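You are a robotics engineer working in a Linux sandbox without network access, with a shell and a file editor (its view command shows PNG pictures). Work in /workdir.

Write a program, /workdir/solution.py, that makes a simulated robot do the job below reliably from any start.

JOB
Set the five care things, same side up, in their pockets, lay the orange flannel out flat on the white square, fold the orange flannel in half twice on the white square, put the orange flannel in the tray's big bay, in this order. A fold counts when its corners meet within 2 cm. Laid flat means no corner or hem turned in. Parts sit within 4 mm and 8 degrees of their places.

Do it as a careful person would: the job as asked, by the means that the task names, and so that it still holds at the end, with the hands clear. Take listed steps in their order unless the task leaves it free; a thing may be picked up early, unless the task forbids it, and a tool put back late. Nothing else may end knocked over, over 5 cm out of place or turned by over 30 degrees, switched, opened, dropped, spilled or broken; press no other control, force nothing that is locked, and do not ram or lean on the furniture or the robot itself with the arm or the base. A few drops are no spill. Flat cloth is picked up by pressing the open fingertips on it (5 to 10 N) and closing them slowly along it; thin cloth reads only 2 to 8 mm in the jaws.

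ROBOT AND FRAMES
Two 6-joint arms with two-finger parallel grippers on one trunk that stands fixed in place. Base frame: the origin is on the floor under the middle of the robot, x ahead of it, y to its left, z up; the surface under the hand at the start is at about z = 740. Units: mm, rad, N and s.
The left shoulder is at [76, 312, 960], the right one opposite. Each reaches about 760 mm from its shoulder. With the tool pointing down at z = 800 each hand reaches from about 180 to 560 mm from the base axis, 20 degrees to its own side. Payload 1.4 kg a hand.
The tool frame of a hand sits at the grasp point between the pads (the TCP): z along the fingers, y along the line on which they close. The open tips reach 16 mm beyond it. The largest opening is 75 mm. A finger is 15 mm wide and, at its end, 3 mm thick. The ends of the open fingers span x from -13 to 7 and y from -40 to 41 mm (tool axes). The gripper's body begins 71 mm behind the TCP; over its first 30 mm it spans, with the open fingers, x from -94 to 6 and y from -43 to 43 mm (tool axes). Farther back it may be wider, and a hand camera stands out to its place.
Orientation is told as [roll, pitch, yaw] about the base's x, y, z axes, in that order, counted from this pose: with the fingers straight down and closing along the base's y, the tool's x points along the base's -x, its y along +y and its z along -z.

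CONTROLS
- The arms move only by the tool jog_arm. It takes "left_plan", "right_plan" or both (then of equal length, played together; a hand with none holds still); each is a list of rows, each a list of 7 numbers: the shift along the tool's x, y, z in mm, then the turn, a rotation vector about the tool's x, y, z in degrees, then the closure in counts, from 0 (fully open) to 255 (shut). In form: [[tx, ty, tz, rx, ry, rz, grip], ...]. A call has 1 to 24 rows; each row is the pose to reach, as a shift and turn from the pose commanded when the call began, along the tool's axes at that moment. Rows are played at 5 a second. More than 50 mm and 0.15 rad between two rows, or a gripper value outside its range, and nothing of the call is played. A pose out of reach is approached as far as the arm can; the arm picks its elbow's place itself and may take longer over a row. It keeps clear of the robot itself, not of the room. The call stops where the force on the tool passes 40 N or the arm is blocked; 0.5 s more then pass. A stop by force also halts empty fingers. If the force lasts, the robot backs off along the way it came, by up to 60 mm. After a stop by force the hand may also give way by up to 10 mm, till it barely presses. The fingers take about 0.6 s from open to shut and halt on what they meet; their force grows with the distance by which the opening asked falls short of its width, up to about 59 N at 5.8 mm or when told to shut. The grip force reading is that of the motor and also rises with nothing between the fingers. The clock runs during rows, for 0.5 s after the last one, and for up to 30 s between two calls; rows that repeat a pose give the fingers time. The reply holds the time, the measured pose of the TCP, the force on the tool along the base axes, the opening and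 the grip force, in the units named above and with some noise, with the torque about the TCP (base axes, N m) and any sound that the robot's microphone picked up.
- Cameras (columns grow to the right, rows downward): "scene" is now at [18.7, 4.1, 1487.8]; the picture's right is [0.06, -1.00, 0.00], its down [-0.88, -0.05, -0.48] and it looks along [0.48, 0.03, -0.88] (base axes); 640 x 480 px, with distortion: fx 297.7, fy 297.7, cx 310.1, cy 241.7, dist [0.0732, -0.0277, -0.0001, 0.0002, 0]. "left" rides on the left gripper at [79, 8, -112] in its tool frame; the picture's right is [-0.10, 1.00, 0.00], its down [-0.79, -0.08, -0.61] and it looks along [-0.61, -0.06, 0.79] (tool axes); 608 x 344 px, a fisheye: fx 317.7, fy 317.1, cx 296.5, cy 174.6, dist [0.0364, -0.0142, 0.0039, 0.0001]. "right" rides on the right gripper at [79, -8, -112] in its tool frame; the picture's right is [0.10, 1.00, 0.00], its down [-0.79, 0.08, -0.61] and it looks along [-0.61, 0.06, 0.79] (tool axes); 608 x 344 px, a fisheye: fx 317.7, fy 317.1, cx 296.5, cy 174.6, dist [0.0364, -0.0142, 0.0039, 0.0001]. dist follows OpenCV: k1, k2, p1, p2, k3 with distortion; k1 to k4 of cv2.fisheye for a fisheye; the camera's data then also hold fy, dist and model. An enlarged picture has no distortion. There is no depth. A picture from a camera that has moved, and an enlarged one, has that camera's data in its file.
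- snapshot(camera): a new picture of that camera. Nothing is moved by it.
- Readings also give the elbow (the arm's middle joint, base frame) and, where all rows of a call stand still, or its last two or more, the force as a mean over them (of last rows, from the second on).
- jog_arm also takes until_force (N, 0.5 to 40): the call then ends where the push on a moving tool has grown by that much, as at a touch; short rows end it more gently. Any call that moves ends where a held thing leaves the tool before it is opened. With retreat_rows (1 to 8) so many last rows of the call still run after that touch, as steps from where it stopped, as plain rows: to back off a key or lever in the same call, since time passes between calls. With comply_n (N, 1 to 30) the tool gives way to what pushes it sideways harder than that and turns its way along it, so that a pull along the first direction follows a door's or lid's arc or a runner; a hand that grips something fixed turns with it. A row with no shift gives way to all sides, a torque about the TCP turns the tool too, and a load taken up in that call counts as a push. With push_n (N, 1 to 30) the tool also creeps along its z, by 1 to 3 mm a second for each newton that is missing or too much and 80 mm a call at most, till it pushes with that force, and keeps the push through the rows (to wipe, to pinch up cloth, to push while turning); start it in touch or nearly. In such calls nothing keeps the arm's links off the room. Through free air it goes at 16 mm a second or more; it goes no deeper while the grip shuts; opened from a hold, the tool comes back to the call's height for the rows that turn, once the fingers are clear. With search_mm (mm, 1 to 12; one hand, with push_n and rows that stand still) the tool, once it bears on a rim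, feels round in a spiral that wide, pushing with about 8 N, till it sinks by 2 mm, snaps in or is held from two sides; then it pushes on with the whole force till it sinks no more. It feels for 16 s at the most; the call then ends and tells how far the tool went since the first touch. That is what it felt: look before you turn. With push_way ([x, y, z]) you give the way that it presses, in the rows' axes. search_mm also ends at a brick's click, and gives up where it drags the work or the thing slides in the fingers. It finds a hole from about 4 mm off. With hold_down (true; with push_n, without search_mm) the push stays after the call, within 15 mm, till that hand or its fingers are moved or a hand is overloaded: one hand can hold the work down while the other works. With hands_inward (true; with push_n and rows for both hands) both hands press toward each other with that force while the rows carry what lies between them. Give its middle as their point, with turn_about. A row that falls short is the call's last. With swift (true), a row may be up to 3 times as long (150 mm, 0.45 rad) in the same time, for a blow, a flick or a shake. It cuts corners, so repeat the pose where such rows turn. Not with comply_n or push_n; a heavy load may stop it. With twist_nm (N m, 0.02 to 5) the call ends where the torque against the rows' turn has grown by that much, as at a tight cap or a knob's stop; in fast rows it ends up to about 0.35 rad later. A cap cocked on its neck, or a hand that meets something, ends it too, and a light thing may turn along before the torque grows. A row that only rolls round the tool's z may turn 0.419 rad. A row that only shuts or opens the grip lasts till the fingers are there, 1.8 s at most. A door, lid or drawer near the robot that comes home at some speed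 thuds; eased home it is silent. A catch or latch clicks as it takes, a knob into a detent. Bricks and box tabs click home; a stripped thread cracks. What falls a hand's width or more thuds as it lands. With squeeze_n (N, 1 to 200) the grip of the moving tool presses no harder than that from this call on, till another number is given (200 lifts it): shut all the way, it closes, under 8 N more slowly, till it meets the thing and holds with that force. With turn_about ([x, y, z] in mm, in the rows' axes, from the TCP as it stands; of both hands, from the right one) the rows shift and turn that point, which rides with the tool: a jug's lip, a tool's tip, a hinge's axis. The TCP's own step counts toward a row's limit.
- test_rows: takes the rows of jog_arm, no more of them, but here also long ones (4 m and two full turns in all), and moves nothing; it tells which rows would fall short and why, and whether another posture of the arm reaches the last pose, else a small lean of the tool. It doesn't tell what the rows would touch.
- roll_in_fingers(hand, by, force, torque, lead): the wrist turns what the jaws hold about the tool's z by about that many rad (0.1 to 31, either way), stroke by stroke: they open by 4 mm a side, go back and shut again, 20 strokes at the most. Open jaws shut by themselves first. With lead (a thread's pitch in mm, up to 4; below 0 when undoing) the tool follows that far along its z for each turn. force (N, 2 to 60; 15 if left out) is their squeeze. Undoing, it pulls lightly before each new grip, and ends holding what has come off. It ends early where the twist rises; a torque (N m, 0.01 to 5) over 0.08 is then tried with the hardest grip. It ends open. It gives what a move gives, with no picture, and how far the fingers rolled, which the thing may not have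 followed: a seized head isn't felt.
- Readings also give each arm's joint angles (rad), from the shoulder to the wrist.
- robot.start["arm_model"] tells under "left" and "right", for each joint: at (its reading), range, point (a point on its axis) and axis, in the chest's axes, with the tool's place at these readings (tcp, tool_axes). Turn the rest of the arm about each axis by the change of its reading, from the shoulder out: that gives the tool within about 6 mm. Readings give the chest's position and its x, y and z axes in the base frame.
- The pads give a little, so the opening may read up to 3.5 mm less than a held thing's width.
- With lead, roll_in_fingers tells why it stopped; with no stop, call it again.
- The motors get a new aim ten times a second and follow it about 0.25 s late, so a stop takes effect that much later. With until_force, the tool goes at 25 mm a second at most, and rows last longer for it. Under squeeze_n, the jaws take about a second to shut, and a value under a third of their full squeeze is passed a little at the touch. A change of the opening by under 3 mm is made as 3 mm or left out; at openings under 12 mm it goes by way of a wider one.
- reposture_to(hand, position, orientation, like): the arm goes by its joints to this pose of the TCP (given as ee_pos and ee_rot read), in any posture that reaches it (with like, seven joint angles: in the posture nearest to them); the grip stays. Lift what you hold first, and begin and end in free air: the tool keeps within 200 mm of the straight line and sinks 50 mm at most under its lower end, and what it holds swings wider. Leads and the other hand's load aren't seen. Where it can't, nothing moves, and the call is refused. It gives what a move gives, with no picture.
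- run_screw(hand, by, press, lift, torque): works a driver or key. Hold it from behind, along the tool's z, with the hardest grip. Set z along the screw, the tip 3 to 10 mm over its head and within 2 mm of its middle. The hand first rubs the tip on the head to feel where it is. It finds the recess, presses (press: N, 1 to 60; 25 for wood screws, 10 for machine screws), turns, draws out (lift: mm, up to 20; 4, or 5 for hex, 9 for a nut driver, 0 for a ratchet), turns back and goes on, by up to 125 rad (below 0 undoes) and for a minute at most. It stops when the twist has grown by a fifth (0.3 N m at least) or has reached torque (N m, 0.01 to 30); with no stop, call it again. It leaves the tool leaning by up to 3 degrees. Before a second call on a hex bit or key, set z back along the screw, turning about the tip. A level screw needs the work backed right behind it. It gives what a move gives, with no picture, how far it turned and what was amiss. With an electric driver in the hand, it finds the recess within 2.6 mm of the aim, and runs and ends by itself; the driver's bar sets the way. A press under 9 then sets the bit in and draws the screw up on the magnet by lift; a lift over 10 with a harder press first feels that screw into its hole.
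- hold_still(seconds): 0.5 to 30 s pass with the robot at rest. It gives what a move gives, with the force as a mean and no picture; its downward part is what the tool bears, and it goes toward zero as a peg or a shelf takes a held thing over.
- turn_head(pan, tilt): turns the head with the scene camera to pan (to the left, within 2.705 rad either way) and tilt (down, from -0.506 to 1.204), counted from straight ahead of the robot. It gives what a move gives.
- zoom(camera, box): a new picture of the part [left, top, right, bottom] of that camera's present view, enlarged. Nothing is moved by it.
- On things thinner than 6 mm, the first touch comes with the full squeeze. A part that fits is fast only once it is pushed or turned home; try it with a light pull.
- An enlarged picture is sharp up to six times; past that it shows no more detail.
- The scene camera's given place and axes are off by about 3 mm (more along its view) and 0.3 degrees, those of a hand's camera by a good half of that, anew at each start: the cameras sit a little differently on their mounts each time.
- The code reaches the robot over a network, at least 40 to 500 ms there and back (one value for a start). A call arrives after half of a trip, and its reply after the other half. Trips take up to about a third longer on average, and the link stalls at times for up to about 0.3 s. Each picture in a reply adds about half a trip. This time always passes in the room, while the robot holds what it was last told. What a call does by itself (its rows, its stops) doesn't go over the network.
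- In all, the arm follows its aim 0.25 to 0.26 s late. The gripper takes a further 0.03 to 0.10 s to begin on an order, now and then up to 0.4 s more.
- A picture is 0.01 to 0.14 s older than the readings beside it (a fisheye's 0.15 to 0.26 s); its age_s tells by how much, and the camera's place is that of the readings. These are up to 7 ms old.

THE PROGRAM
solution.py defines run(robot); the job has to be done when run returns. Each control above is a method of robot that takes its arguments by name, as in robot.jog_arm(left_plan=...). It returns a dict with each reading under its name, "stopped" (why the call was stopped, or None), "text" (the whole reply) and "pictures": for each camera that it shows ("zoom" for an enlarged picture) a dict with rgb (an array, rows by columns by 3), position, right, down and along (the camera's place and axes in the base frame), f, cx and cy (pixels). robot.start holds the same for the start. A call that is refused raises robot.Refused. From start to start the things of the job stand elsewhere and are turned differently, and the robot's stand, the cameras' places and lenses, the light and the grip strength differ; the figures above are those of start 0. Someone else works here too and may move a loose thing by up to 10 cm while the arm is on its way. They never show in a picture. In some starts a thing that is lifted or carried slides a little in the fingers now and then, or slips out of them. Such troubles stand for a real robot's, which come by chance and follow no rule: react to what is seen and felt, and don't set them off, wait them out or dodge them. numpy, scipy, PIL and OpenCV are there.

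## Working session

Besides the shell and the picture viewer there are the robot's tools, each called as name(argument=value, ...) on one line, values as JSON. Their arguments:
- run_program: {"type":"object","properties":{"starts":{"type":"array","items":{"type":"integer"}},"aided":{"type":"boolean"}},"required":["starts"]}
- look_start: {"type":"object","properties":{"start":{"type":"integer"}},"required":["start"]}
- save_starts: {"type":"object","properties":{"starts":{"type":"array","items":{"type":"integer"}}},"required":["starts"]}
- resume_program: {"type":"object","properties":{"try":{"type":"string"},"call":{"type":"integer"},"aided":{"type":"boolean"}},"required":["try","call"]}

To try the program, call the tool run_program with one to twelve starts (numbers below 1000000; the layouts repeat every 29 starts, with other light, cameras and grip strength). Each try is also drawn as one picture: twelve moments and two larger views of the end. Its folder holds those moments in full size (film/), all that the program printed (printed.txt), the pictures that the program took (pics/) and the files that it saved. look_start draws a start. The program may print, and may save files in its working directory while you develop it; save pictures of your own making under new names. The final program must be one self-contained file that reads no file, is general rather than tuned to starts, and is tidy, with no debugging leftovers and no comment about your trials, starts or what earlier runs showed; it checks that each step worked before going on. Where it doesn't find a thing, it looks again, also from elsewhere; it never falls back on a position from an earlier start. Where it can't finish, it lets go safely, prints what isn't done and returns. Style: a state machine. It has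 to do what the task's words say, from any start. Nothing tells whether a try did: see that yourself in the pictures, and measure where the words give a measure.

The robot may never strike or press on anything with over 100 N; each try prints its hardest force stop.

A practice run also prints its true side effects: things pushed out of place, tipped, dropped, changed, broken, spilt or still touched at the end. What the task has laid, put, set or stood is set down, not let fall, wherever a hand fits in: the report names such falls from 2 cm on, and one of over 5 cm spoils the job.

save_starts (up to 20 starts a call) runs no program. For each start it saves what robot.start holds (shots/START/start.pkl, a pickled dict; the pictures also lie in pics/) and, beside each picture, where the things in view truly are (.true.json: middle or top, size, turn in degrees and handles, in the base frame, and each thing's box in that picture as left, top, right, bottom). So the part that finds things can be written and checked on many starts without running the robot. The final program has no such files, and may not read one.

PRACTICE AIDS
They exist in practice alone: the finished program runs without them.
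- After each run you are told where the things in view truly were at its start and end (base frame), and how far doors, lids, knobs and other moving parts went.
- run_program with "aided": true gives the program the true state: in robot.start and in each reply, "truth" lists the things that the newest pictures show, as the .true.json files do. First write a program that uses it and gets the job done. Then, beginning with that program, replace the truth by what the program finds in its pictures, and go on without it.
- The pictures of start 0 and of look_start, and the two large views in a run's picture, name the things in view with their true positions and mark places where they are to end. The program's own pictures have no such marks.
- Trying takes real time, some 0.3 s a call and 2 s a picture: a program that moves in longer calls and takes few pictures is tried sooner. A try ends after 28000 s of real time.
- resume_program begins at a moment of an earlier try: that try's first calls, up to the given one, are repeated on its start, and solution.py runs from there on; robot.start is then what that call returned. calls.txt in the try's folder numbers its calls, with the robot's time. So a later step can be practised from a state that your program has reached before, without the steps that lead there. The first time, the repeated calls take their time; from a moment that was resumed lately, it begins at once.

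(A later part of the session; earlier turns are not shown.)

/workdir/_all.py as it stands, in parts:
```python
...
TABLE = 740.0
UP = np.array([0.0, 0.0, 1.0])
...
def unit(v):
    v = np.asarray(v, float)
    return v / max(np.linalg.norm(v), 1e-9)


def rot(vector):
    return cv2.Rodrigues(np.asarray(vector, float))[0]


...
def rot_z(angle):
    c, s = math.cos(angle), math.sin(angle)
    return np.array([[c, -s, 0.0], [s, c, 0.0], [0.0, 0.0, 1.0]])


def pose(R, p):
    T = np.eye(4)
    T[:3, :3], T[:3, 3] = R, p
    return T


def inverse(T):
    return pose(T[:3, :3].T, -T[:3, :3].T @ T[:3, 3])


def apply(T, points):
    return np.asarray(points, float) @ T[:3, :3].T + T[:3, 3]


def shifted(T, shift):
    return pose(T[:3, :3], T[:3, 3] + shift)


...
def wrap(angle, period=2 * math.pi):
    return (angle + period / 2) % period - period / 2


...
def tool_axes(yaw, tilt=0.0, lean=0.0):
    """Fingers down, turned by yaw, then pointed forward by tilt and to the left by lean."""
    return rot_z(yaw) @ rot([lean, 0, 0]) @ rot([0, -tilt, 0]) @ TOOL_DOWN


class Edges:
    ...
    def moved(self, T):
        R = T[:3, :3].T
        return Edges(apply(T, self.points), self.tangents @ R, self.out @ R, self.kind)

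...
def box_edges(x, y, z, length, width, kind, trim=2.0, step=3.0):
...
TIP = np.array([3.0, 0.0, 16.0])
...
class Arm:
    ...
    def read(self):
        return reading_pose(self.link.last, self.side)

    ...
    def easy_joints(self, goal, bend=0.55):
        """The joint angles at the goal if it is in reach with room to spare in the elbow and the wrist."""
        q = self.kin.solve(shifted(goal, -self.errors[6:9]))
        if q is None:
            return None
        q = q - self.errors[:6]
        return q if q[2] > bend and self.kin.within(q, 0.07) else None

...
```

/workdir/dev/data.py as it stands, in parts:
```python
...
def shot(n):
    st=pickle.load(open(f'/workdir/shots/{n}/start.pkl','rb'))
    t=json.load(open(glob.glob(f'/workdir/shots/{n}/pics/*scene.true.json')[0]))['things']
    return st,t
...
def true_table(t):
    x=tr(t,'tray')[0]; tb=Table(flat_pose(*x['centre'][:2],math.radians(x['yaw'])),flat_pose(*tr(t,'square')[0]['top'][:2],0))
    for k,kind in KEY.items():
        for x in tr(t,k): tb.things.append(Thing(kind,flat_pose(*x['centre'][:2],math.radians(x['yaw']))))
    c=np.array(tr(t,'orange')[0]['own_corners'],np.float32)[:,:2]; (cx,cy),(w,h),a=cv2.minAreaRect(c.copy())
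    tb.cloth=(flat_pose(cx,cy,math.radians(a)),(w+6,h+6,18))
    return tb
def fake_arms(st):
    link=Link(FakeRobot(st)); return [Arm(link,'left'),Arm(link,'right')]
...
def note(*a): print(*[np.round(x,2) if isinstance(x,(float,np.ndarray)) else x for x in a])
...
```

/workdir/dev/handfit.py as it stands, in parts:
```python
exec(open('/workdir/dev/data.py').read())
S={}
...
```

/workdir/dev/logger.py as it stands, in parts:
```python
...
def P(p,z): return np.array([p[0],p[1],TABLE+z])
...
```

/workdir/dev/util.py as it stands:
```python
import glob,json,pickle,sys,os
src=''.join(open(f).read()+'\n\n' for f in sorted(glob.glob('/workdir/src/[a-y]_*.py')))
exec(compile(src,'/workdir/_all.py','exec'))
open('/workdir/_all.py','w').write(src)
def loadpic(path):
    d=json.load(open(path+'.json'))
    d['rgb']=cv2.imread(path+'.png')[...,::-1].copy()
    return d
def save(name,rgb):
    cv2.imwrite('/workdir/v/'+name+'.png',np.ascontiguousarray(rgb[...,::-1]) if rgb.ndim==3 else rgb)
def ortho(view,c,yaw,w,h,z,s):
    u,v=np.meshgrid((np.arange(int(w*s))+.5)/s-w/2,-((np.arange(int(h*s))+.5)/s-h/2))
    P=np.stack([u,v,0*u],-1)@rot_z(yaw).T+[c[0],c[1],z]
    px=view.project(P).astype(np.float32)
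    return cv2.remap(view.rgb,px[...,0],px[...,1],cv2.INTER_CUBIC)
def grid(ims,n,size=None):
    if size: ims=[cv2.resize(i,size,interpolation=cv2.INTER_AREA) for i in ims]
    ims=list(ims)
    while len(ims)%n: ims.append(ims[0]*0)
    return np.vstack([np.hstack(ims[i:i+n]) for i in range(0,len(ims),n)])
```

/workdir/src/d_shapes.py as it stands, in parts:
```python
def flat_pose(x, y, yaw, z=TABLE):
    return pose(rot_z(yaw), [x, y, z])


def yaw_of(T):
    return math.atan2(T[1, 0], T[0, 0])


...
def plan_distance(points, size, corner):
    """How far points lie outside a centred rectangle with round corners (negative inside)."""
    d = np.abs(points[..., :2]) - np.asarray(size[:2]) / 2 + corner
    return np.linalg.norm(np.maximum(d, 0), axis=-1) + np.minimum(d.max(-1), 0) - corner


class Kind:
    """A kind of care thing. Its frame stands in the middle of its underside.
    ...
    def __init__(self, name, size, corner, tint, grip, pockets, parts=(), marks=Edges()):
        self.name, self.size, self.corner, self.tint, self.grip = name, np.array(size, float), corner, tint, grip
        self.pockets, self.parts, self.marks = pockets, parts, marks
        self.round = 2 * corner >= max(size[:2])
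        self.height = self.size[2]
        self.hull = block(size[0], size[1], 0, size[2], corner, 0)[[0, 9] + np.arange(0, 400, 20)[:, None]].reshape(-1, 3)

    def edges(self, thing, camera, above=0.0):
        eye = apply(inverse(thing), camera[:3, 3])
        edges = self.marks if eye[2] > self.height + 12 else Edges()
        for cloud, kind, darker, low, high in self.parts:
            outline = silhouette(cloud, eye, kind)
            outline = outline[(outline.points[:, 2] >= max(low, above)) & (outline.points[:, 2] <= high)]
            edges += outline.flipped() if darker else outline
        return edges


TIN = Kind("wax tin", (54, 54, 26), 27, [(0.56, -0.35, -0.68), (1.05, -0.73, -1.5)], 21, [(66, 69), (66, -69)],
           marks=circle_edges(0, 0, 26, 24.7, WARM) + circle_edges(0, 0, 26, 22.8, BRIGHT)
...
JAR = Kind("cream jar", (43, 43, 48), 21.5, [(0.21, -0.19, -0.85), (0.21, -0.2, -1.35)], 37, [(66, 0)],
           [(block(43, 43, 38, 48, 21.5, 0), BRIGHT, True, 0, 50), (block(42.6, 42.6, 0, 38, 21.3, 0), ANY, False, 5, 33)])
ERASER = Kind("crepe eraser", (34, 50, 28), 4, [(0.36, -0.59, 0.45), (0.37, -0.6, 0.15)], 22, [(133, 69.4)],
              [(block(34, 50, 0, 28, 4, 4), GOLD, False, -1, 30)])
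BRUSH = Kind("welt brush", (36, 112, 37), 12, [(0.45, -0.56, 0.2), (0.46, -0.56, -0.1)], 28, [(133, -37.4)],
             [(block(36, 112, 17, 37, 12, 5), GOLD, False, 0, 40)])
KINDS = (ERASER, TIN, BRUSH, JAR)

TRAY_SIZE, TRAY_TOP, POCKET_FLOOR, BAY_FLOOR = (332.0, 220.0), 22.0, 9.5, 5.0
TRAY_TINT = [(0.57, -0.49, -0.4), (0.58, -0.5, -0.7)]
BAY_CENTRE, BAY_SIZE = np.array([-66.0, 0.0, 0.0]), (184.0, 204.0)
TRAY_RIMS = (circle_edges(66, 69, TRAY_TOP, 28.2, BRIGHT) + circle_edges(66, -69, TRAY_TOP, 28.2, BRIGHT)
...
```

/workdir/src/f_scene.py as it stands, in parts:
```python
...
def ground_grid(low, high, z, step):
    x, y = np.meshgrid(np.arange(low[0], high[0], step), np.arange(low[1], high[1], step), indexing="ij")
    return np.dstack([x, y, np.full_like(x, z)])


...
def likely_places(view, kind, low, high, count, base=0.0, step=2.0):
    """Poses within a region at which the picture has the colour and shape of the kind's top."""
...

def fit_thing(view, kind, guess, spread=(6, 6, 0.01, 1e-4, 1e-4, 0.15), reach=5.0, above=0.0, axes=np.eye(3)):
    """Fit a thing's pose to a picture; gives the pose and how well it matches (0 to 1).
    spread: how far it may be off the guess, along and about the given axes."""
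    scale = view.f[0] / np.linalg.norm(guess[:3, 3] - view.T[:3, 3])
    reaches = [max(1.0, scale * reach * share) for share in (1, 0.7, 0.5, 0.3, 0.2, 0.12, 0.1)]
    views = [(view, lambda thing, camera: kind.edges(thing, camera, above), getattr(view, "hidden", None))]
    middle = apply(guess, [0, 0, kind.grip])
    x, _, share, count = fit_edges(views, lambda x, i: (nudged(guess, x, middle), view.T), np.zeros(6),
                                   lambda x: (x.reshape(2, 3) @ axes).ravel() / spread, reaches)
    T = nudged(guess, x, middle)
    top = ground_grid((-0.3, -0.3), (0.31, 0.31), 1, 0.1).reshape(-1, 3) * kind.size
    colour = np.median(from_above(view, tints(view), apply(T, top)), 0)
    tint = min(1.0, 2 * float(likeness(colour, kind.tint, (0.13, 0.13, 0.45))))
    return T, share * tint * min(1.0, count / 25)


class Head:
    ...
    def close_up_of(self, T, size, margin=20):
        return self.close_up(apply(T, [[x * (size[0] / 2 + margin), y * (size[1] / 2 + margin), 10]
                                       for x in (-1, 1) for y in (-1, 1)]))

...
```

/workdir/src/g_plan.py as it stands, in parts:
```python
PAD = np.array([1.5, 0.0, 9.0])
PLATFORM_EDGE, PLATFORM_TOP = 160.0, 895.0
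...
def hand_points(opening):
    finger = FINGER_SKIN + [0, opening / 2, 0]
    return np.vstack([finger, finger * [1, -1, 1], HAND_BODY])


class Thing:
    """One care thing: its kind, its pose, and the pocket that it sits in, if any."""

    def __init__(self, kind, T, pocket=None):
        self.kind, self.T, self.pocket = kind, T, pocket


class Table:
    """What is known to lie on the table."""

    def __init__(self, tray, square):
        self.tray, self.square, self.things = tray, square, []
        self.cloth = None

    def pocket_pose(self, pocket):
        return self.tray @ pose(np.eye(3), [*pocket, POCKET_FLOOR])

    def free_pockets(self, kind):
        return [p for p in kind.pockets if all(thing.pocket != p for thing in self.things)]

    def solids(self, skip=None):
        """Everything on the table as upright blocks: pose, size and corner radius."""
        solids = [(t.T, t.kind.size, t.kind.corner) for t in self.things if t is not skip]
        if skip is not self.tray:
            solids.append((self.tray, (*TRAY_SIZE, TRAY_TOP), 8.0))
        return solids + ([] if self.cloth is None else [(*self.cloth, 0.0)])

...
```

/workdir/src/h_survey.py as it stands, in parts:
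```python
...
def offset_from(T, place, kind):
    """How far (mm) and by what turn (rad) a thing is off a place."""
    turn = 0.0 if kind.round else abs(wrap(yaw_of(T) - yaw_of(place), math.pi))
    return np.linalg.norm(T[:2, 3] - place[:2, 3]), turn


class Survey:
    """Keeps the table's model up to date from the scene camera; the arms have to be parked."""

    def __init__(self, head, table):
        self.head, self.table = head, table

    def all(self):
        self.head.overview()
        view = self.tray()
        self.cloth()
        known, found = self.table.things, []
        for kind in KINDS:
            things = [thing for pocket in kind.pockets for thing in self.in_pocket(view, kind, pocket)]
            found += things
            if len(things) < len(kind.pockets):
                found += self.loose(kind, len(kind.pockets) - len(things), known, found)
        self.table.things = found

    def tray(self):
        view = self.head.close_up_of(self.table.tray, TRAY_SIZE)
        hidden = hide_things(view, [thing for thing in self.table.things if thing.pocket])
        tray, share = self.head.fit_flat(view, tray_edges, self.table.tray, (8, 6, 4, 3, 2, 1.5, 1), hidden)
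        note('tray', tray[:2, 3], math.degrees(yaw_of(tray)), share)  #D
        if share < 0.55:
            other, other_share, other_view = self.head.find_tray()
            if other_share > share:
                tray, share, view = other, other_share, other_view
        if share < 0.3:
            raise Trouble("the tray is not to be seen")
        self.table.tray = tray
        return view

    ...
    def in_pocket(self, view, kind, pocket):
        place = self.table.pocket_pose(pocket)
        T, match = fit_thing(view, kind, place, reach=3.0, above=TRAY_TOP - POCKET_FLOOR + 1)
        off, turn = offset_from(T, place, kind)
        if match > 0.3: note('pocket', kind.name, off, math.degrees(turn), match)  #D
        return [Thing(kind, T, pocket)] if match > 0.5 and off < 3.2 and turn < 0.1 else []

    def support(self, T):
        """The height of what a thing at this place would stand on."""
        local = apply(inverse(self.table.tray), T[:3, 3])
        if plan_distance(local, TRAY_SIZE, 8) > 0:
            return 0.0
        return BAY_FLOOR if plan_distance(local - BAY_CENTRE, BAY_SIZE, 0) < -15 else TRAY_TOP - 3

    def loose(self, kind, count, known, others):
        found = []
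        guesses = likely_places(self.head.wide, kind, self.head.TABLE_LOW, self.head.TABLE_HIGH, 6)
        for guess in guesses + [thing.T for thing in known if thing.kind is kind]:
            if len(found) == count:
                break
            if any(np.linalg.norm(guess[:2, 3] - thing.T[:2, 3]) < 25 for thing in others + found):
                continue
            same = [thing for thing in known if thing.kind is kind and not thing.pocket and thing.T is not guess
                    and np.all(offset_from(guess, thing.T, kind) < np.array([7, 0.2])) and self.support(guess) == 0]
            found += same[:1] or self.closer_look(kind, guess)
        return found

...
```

```bash
cd /workdir && python3 - <<'E'
s=open('src/d_shapes.py').read()
s=s.replace('''        self.height = self.size[2]
''','''        self.height, self.upright, self.lying = self.size[2], self, []
''')
s=s.replace('''TIN = Kind(''','''class Lying(Kind):
    """A kind of thing that has fallen on its side, with its top toward +y; its own axis `across` is along x."""

    def __init__(self, upright, across, tint, grip):
        size = (upright.size[across], upright.height, upright.size[1 - across])
        super().__init__(upright.name, size, 2, tint, grip, [])
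        R = rot([-math.pi / 2, 0, 0]) @ rot_z(across * math.pi / 2)
        self.upright, self.across, self.own = upright, across, pose(R, [0, -size[1] / 2, size[2] / 2])
        upright.lying.append(self)

    def edges(self, thing, camera, above=0.0):
        return self.upright.edges(thing @ self.own, camera, -1.0).moved(self.own)


TIN = Kind(''')
s=s.replace('''KINDS = (ERASER, TIN, BRUSH, JAR)
''','''KINDS = (ERASER, TIN, BRUSH, JAR)
Lying(JAR, 0, [(0.3, -0.33, 0.5), (0.3, -0.33, 0.0)], 21.5)
Lying(ERASER, 1, ERASER.tint, 20)
Lying(ERASER, 0, ERASER.tint, 30)
''')
s=s.replace("ANY, False, 5, 33)","ANY, False, -1, 33)").replace("def edges(self, thing, camera, above=0.0):\n        eye","def edges(self, thing, camera, above=-1.0):\n        eye")
s=s.replace("    def edges(self, thing, camera, above=0.0):\n        return self.upright.edges(thing @ self.own, camera, -1.0)","    def edges(self, thing, camera, above=-1.0):\n        return self.upright.edges(thing @ self.own, camera)")
open('src/d_shapes.py','w').write(s)
s=open('src/f_scene.py').read()
s=s.replace("reach=5.0, above=0.0","reach=5.0, above=-1.0")
open('src/f_scene.py','w').write(s)

s=open('src/h_survey.py').read()
a=s.index("        known, found = self.table.things, []"); b=s.index("    def tray(self)")
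s=s[:a]+'''        found = [thing for kind in KINDS for pocket in kind.pockets for thing in self.in_pocket(view, kind, pocket)]
        for kind in (BRUSH, TIN, JAR, ERASER):
            while sum(thing.kind.upright is kind for thing in found) < len(kind.pockets):
                thing = self.loose(kind, found)
                if thing is None:
                    break
                found.append(thing)
        self.table.things = found

'''+s[b:]
a=s.index("    def loose(")
s=s[:a]+'''    def loose(self, kind, found):
        """One more thing of the kind, apart from those found; or None."""
        head, known = self.head, [thing for thing in self.table.things if thing.kind.upright is kind]
        guesses = [likely_places(head.wide, shape, head.TABLE_LOW, head.TABLE_HIGH, 5) for shape in [kind] + kind.lying[:1]]
        guesses = [T for rank in range(5) for places in guesses for T in places[rank:rank + 1]]
        best, tried = (0.5, None), []
        for guess in guesses + [thing.T for thing in known]:
            if any(thing.covers(guess[:3, 3], 8) for thing in found) or any(np.linalg.norm(guess[:2, 3] - p) < 20 for p in tried):
                continue
            for thing in known:
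                if thing.sure and thing.T is not guess and np.all(offset_from(guess, thing.T, kind) < np.array([7, 0.2])):
                    return thing
            tried.append(guess[:2, 3])
            match, thing = self.closer_look(kind, guess)
            if match > best[0] and not any(other.covers(thing.T[:3, 3], 8) for other in found):
                best = (match, thing)
            if best[0] > 0.7:
                break
        return best[1]

    def closer_look(self, kind, near):
        view, base = self.head.close_up_of(near, kind.size, 45), self.support(near)
        spread = (6, 6, 4, 0.2, 0.2, 0.15) if base else (6, 6, 0.01, 1e-4, 1e-4, 0.15)
        best = (0.0, None)
        for shape in [kind] + kind.lying:
            for guess in likely_places(view, shape, near[:2, 3] - 75, near[:2, 3] + 75, 1, base, 1.5):
                for T, match in fits_around(view, shape, guess, spread):
                    note('look', shape.name, shape.size, T[:3, 3], math.degrees(yaw_of(T)), match)  #D
                    if match > best[0]:
                        best = (match, Thing(shape, T, sure=match > 0.8 and base == 0))
            if best[0] > 0.88:
                break
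        return best
'''
s=s.replace('''class Survey:''','''def fits_around(view, kind, guess, spread):
    """Fits of a thing from a guess; one that lies on its side is tried with its top every way."""
    if kind.upright is kind:
        return [fit_thing(view, kind, guess, spread)]
    return [fit_thing(view, kind, guess @ pose(rot_z(turn), [0, 0, 0]), spread[:5] + (0.3,), 7.0)
            for turn in np.arange(8) * math.pi / 4]


class Survey:''')
open('src/h_survey.py','w').write(s)

s=open('src/g_plan.py').read()
a=s.index("class Thing:"); b=s.index("class Table:")
s=s[:a]+'''class Thing:
    """One care thing: its kind, its pose, the pocket that it sits in, if any, and whether it was well seen."""

    def __init__(self, kind, T, pocket=None, sure=False):
        self.kind, self.T, self.pocket, self.sure = kind, T, pocket, sure

    def covers(self, point, margin=0.0):
        return plan_distance(apply(inverse(self.T), point), self.kind.size, self.kind.corner) < margin


'''+s[b:]
a=s.index("    def solids(")
s=s[:a]+'''    def on_tray(self, point):
        return plan_distance(apply(inverse(self.tray), point), TRAY_SIZE, 8) < 0

    def solids(self, points, skip):
        """For each solid on the table but the skipped ones: how far the points are beside it, and its top."""
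        blocks = [(thing.T, thing.kind.size, thing.kind.corner) for thing in self.things if thing not in skip]
        for T, size, corner in blocks + ([] if self.cloth is None or "cloth" in skip else [(*self.cloth, 0.0)]):
            yield plan_distance((points - T[:3, 3]) @ rot_z(yaw_of(T)), size, corner), T[2, 3] + size[2]
        if "tray" not in skip:
            local = apply(inverse(self.tray), points)
            outside = plan_distance(local, TRAY_SIZE, 8)
            yield np.maximum(outside, -plan_distance(local - BAY_CENTRE, BAY_SIZE, 0)), TABLE + TRAY_TOP
            yield outside, TABLE + BAY_FLOOR
        yield points[..., 0] - PLATFORM_EDGE, PLATFORM_TOP

    def clearance(self, points, *skip):
        """How far the nearest of the points is from the table and all solids."""
        gaps = [np.maximum(beside, points[:, 2] - top).min() for beside, top in self.solids(points, skip)]
        return min(points[:, 2].min() - TABLE, *gaps)

    def room(self, points, *skip):
        """How far the nearest of the points is, sideways, from all solids."""
        return min(beside.min() for beside, _ in self.solids(points, skip))

    def lifts(self, points, margin, *skip):
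        """By how much each set of points has to be raised to clear everything by the margin."""
        lifts = [np.where(beside < margin + 4, top - points[..., 2], -np.inf).max(-1)
                 for beside, top in self.solids(points, skip)]
        return np.max(lifts + [TABLE - points[..., 2].min(-1)], 0) + margin


class Grasp:
    """A way to hold a thing: the jaws close across one of its two level axes and are tilted about it."""

    TILTS = (0.0, 0.12, -0.12, 0.24, -0.24, 0.36, -0.36, 0.46, 0.54, 0.62, 0.7, 0.77, 0.84)
    SPARE_TO_TAKE, SPARE_TO_LEAVE, BACK = 21.0, 9.0, 45.0

    def __init__(self, kind, across, tilt, height=None, turns=(0.0, math.pi)):
        self.kind, self.across, self.tilt, self.turns = kind, across, tilt, np.array(turns)
        self.width, self.height = kind.size[across], height or kind.grip
        self.key = (id(kind), across, tilt, self.height, turns)

    @classmethod
    def pairs(cls, kind, after):
        """The grasps to take a thing with, each with the same hold as it is when the thing is left.
        One that lies on its side is set upright by tilting the jaws through a right angle."""
        if after is not kind:
            return [(cls(kind, 0, sense * tilt, turns=(turn,)), cls(after, kind.across, sense * (tilt - math.pi / 2), after.height / 2))
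                    for sense, turn in ((1, math.pi), (-1, 0.0)) for tilt in (0.72, 0.785, 0.85)]
        sides = (0, 1) if kind is ERASER else (0,)
        return [(grasp, grasp) for grasp in (cls(kind, across, tilt) for tilt in cls.TILTS for across in sides)]

    def headings(self, arm, T):
        if self.kind.round:
            return arm.bearing(T[:3, 3]) + np.radians([0, 20, -20, 45, -45, 70, -70, 90, -90])
        return yaw_of(T) + (1 - self.across) * math.pi / 2 + self.turns

    def tool(self, T, heading, back=0.0, rise=0.0):
        R = tool_axes(heading, self.tilt)
        return pose(R, apply(T, [0, 0, self.height]) + UP * rise - R @ (PAD + [0, 0, back]))

    def cost(self, table, arm, thing, T, heading, leaving):
        """How awkward it is to take or leave the thing at the pose T; None if it can't be done."""
        tool, on_tray = self.tool(T, heading), table.on_tray(T[:3, 3])
        q = arm.easy_joints(tool, 0.75 if on_tray and leaving else 0.55)
        away = self.tool(T, heading, self.BACK, 10)
        if q is None or any(arm.easy_joints(goal, 0.5) is None for goal in (away, shifted(tool, UP * 45))):
            return None
        points = hand_points(self.width + (self.SPARE_TO_LEAVE if leaving else self.SPARE_TO_TAKE))
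        gap = min(table.clearance(apply(goal, points), thing) for goal in (shifted(tool, UP * 9 * on_tray), away))
        if gap < 3:
            return None
        roll = wrap(heading - arm.bearing(T[:3, 3]))
        return 0.15 * roll ** 2 + (8 if on_tray else 3) * max(0, 1.15 - q[2]) ** 2 + (max(0, 12 - gap) / 7) ** 2


class Leg:
    """One arm takes a thing and leaves it: in a pocket, or on the table for the next leg."""

    def __init__(self, cost, arm, thing, grasps, headings, goal, pocket):
        self.cost, self.arm, self.thing, self.grasps = cost, arm, thing, grasps
        self.headings, self.goal, self.pocket = headings, goal, pocket


class Drag:
    """Fingertips press on a thing or on the tray, and draw it along the table."""

    def __init__(self, arm, tool, shift, opening, thing=None):
        self.arm, self.tool, self.shift, self.opening, self.thing = arm, tool, shift, opening, thing


class Planner:
    """Finds the easiest ways to get things into their pockets."""

    RELAY_COST, AWKWARD = 1.0, 2.6

    def __init__(self, table, arms):
        self.table, self.arms, self.known = table, arms, {}

    def berth(self, arm, thing, grasp, T, leaving):
        """The cost and the hand's heading of the best way to take or leave a thing at the pose, or None."""
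        key = (arm.side, id(thing), grasp.key, T.tobytes(), leaving)
        if key not in self.known:
            near = np.linalg.norm(T[:2, 3] - arm.kin.foot) < 545 + 230 * abs(grasp.tilt)
            options = [(grasp.cost(self.table, arm, thing, T, heading, leaving), heading)
                       for heading in (grasp.headings(arm, T) if near else [])]
            self.known[key] = min((option for option in options if option[0] is not None), default=None)
        return self.known[key]

    def ease(self, thing, T, leaving):
        """The least cost of taking or leaving a thing at a pose."""
        options = [(self.berth(arm, thing, grasp, T, leaving), grasp)
                   for arm in self.arms for grasp, _ in Grasp.pairs(thing.kind, thing.kind)]
        return min((berth[0] + 4 * grasp.tilt ** 2 for berth, grasp in options if berth), default=math.inf)

    def leg(self, thing, start, goal, after, pocket=None):
        best = None
        for arm in self.arms:
            for grasps in Grasp.pairs(thing.kind, after):
                cost = 0.2 * grasps[0].across + grasps[0].tilt ** 2 * (4 if pocket else 1.5)
                take = (best is None or cost < best.cost) and self.berth(arm, thing, grasps[0], start, False)
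                leave = take and self.berth(arm, thing, grasps[1], goal, True)
                if leave and (best is None or cost + take[0] + leave[0] < best.cost):
                    best = Leg(cost + take[0] + leave[0], arm, thing, grasps, (take[1], leave[1]), goal, pocket)
        return best

    def nearest_arm(self, T):
        return min(self.arms, key=lambda arm: np.linalg.norm(T[:2, 3] - arm.kin.foot))

    def free_poses(self, thing, kind, arms, turns):
        """Free places on the table that suit the arms, the handiest first."""
        places = []
        for x, y, z in ground_grid((250, -480), (620, 481), TABLE, 30.0).reshape(-1, 3):
            strain = sum((max(0, abs(np.linalg.norm([x, y] - arm.kin.foot) - 390) - 60) / 100) ** 2 for arm in arms)
            bearing = np.mean([arm.bearing((x, y)) for arm in arms])
            for rank, turn in enumerate(turns if strain < 6 else ()):
                T = flat_pose(x, y, bearing + math.pi / 2 + turn)
                room = self.table.room(apply(T, kind.hull), thing)
                if room > 18:
                    detour = np.linalg.norm(T[:2, 3] - thing.T[:2, 3]) / 2000
                    places.append((strain + (max(0, 55 - room) / 30) ** 2 + 0.05 * rank + detour, len(places), T))
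        places = [T for _, _, T in sorted(places)]
        return places[:4] + places[4:60:5] + places[60:300:21]

    def two_legs(self, thing, places, after, goal, goal_kind, pocket):
        firsts = []
        for T in places:
            first = self.leg(thing, thing.T, T, after)
            second = first and self.leg(thing, T, T if goal is None else goal, goal_kind, pocket)
            if second:
                first.cost += second.cost + self.RELAY_COST
                firsts.append(first)
                if len(firsts) == 3:
                    break
        return firsts

    def to_pocket(self, thing):
        """The first leg of the easiest way into a free pocket, with the cost of the whole way; or None."""
        legs, kind = [], thing.kind
        for pocket in self.table.free_pockets(kind):
            goal = self.table.pocket_pose(pocket)
            direct = self.leg(thing, thing.T, goal, kind, pocket)
            legs += [direct] if direct else []
            least = self.ease(thing, goal, True) + self.RELAY_COST
            if least < min((leg.cost for leg in legs), default=math.inf):
                arms = [self.nearest_arm(thing.T), self.nearest_arm(goal)]
                places = self.free_poses(thing, kind, arms, (0.0,) if kind.round else (0.0, 0.5, -0.5))
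                legs += self.two_legs(thing, places, kind, goal, kind, pocket)
        return min(legs, key=lambda leg: leg.cost, default=None)

    def set_upright(self, thing):
        """The leg that rights a thing that lies on its side, or that turns it so that it can be righted."""
        kind, arms = thing.kind, [self.nearest_arm(thing.T)]
        quarter = math.pi / 2
        for T in self.free_poses(thing, kind.upright, arms, (0.0,) if kind.upright.round else (0.0, quarter)):
            leg = self.leg(thing, thing.T, T, kind.upright)
            if leg:
                return leg
        places = self.free_poses(thing, kind, arms, (0.0, quarter, -quarter))
        return min(self.two_legs(thing, places, kind, None, kind.upright, None), key=lambda leg: leg.cost, default=None)

    def drag(self, point, shift, opening, thing=None):
        """The plainest way to press at the point and draw it along, or None."""
        postures = sorted([(0.0, a, 0.0) for a in np.arange(0, 0.85, 0.12)]
                          + [(s * math.pi / 2, 0.0, -s * a) for s in (1, -1) for a in np.arange(0, 1.15, 0.14) if opening < 20],
                          key=lambda p: abs(p[0]) / 2 + p[1] + abs(p[2]))
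        skip = (thing,) if thing else ()
        for roll, tilt, lean in postures:
            for arm in self.arms:
                R = tool_axes(arm.bearing(point) + roll, tilt, lean)
                tool = pose(R, point - R @ TIP)
                if all(arm.easy_joints(shifted(tool, move), 0.42) is not None for move in (0, UP * 20, shift, shift + UP * 30)):
                    points = apply(tool, hand_points(opening)) + UP * 6
                    sweep = np.vstack([points + shift * s for s in np.linspace(0, 1, 5 if thing else 1)])
                    if self.table.clearance(sweep, *skip) > 2:
                        return Drag(arm, tool, shift, opening, thing)
        return None

    def draw_nearer(self, thing):
        """A drag that brings a thing to where it is easier to take, or None."""
        options = []
        for arm in self.arms:
            for turn in np.radians([0, 25, -25, 50, -50, 75, -75]):
                way = -rot_z(arm.bearing(thing.T[:3, 3]) + turn)[:, 0]
                for length in range(15, 181, 15):
                    T = shifted(thing.T, way * length)
                    if self.table.room(apply(T, thing.kind.hull), thing) < min(12, length / 4):
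                        break
                    if length % 45 == 0:
                        options.append((min(self.ease(thing, T, False), 9) + length / 120 + np.linalg.norm(T[:2, 3] - arm.kin.foot) / 500,
                                        len(options), way * length))
        for _, _, shift in sorted(options)[:6]:
            ahead = unit(shift) * (-9 if thing.kind is JAR else 0)
            drag = self.drag(apply(thing.T, [0, 0, thing.kind.height]) + ahead, shift, 4.0, thing)
            if drag:
                return drag
        return None

    def tray_can_go(self, shift):
        outline = apply(self.table.tray, box_edges(0, 0, 0, *TRAY_SIZE, 0, step=12).points)
        seated = [thing for thing in self.table.things if self.table.on_tray(thing.T[:3, 3])]
        at_first = self.table.room(outline, "tray", *seated)
        sweep = np.vstack([outline + shift * s for s in np.linspace(0.2, 1, 9)])
        return self.table.room(sweep, "tray", *seated) > min(10, at_first - 1)

    def tray_drag(self, shift):
        if self.tray_can_go(shift):
            for x in (-8, -30, -60):
                drag = self.drag(apply(self.table.tray, [x, 0, BAY_FLOOR]), shift, 60.0)
                if drag:
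                    return drag
        return None

    def with_tray_moved(self, shift):
        table = Table(shifted(self.table.tray, shift), self.table.square)
        table.cloth = self.table.cloth
        table.things = [Thing(t.kind, shifted(t.T, shift), t.pocket) if t.pocket else t for t in self.table.things]
        return Planner(table, self.arms)

    def draw_tray(self, thing):
        """The shortest drag of the tray that makes one of the thing's pockets easy to reach, or None."""
        for length in (35, 70, 105, 140, 175, 210):
            for pocket in self.table.free_pockets(thing.kind):
                goal = self.table.pocket_pose(pocket)
                for turn in np.radians([0, 20, -20, 40, -40]):
                    shift = -rot_z(self.nearest_arm(goal).bearing(goal[:3, 3]) + turn)[:, 0] * length
                    if self.tray_can_go(shift):
                        ease = self.with_tray_moved(shift).ease(thing, shifted(goal, shift), True)
                        drag = ease < self.AWKWARD - 0.7 and self.tray_drag(shift)
                        if drag:
                            return drag
        return None

    def next_step(self, things):
        """A leg or a drag that brings one of the things on, the earlier ones first; or None."""
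        awkward = []
        for thing in things:
            takeable = self.ease(thing, thing.T, False) < math.inf
            if takeable and thing.kind.upright is not thing.kind:
                step = self.set_upright(thing)
            elif not takeable:
                step = self.draw_nearer(thing)
            elif min(self.ease(thing, self.table.pocket_pose(p), True) for p in self.table.free_pockets(thing.kind)) > self.AWKWARD:
                step = self.draw_tray(thing)
                awkward.append(thing)
            else:
                step = self.to_pocket(thing)
            if step:
                return step
        steps = (self.to_pocket(thing) or self.out_of_the_way(thing) for thing in awkward)
        return next((step for step in steps if step), None)

    def out_of_the_way(self, thing):
        """A leg that clears the table between the tray and the robot of a thing whose pocket is out of reach."""
        def in_the_way(T):
            return abs(T[1, 3] - self.table.tray[1, 3]) < 270
        if in_the_way(thing.T):
            for T in self.free_poses(thing, thing.kind, self.arms, (0.0,)):
                leg = not in_the_way(T) and self.leg(thing, thing.T, T, thing.kind)
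                if leg:
                    return leg
        return None
'''
open('src/g_plan.py','w').write(s)
E
cat > /tmp/t.py <<'E'
exec(open('/workdir/dev/data.py').read())
from multiprocessing import Pool
def one(n):
    st,t=shot(n); arms=fake_arms(st); tb=true_table(t); s=f'{n}'; t0=time.time(); home=tb.tray
    for _ in range(16):
        todo=sorted([x for x in tb.things if not x.pocket],key=lambda th:KINDS.index(th.kind))
        p=Planner(tb,arms)
        if not todo:
            sh=home[:3,3]-tb.tray[:3,3]
            if np.linalg.norm(sh)>36: s+=' back:'+('ok' if p.tray_drag(sh) else 'FAIL')
            break
        l=p.next_step(todo)
        if l is None: s+=' STUCK '+str([x.kind.name for x in todo]); break
        if isinstance(l,Drag):
            s+=f" D{l.thing.kind.name.split()[1][:2] if l.thing else 'TRAY'}{np.linalg.norm(l.shift):.0f}/{math.degrees(math.acos(-l.tool[2,2])):.0f}°"
            if l.thing: l.thing.T=shifted(l.thing.T,l.shift)
            else: tb=p.with_tray_moved(l.shift).table
            continue
        th=l.thing; th.T=l.goal; th.pocket=l.pocket
        s+=f" {th.kind.name.split()[1][:2]}{l.arm.side[0].upper()}{l.grasps[0].tilt*57.3:.0f}"+('x' if l.grasps[0].across else '')+('.' if l.pocket else '')
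    return s+f' {time.time()-t0:.0f}s'
with Pool(2) as P: print('\n'.join(P.map(one,eval(sys.argv[1]),1)))
E
cp /tmp/t.py dev/plan_all.py; OMP_NUM_THREADS=1 python3 dev/plan_all.py 'range(29)'
```

```text
0 erR48 erR0. tiL0 tiR0. tiR14. brL36 brR0. jaL14 jaR7. 3s
1 erR0. tiL31 tiR14. tiR26. brL-7 brR7. jaL7 jaR21. 3s
2 erR0. tiL0 tiR0. tiR31. brL0 brR21. jaL36 jaR14. 3s
3 erR14. tiL44 tiR0. tiR0. brL21. jaL21. 2s
4 erR14x. tiL14. tiR21. brL31 brR0. jaL7 jaR0. 2s
5 erR14. tiL26 tiR7. tiR26. brL0 brR31. jaL0 jaR14. 3s
6 erR0x. tiL0. tiR36 tiR0. Dbr45/14° brL7. jaL26. 3s
7 erR0x. tiL21. tiR26. brL0 brR7. jaL31. 2s
8 erR7. tiL21 tiR0. tiR0. brL0 brR0. jaL0 jaR0. 3s
9 erR0x. tiL-7. tiR40 tiR0. brL14. jaL26. 2s
10 erR21 erR26x. tiL21 tiR7. tiR14. DTRAY35/0° brL0 brR0. jaL36 jaR7. 3s
11 erR40x erR0. tiL0 tiR0. tiR21. brL-21. jaL26 jaR7. 3s
12 erR0x. tiL0 tiR0. tiR26. brL0 brR0. jaL14 jaR0. 3s
13 Der180/48° erR14. tiL40 tiR0. tiR0. brL26. jaL0 jaR0. 3s
14 erR21. tiL21. tiR0. brL21. jaL0 jaR0. 2s
15 tiL36 tiR40. DTRAY35/21° tiR36. jaL0 jaR36. erR0 DTRAY70/14° erR36x. DTRAY105/0° brL14 brR0. back:ok 5s
16 erR7x. tiL40 tiR0. Dti135/56° tiR40 tiR0. brL26 brR0. jaL0 jaR0. 4s
17 erR21x. tiL26 tiR0. tiR7. brL0 brR0. jaL21 jaR7. 3s
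18 erR0. tiL21 tiR14. tiR21. brL0 brR0. jaL7 jaR14. 3s
19 erR0. tiL26. tiR0. brL0. jaL26. 1s
20 erR31. tiL31 tiR0. tiR31. brL0 brR7. jaL7 jaR21. 3s
21 DTRAY70/14° erR36x. tiL36 tiR21. tiR21. DTRAY105/0° brL0 brR0. jaL14 jaR0. back:ok 3s
22 erR26x. tiL0 tiR21. tiR31. brL0 brR7. jaL-14 jaR26. 3s
23 erR40 erR0. tiL21. tiR44 tiR0. brL44. jaL7 jaR0. 3s
24 DTRAY70/14° erR36x. tiL7 tiR0. tiR26. brL48 brR36. jaL0 jaR7. back:ok 3s
25 erR21x. tiL0 tiR0. tiR7. Dbr45/28° jaL7 jaR7. STUCK ['welt brush'] 3s
26 erR36x. tiL0 tiR14. tiR21. DTRAY70/0° brL36 brR14. jaL0 jaR7. back:ok 3s
27 erR0 erR21. tiL36 tiR0. tiR21. brL7 brR0. jaL31 jaR7. 3s
28 erR7x. tiL0 tiR21. tiR-21 tiR31. brL7 brR0. jaL14 jaR26. 4s
```

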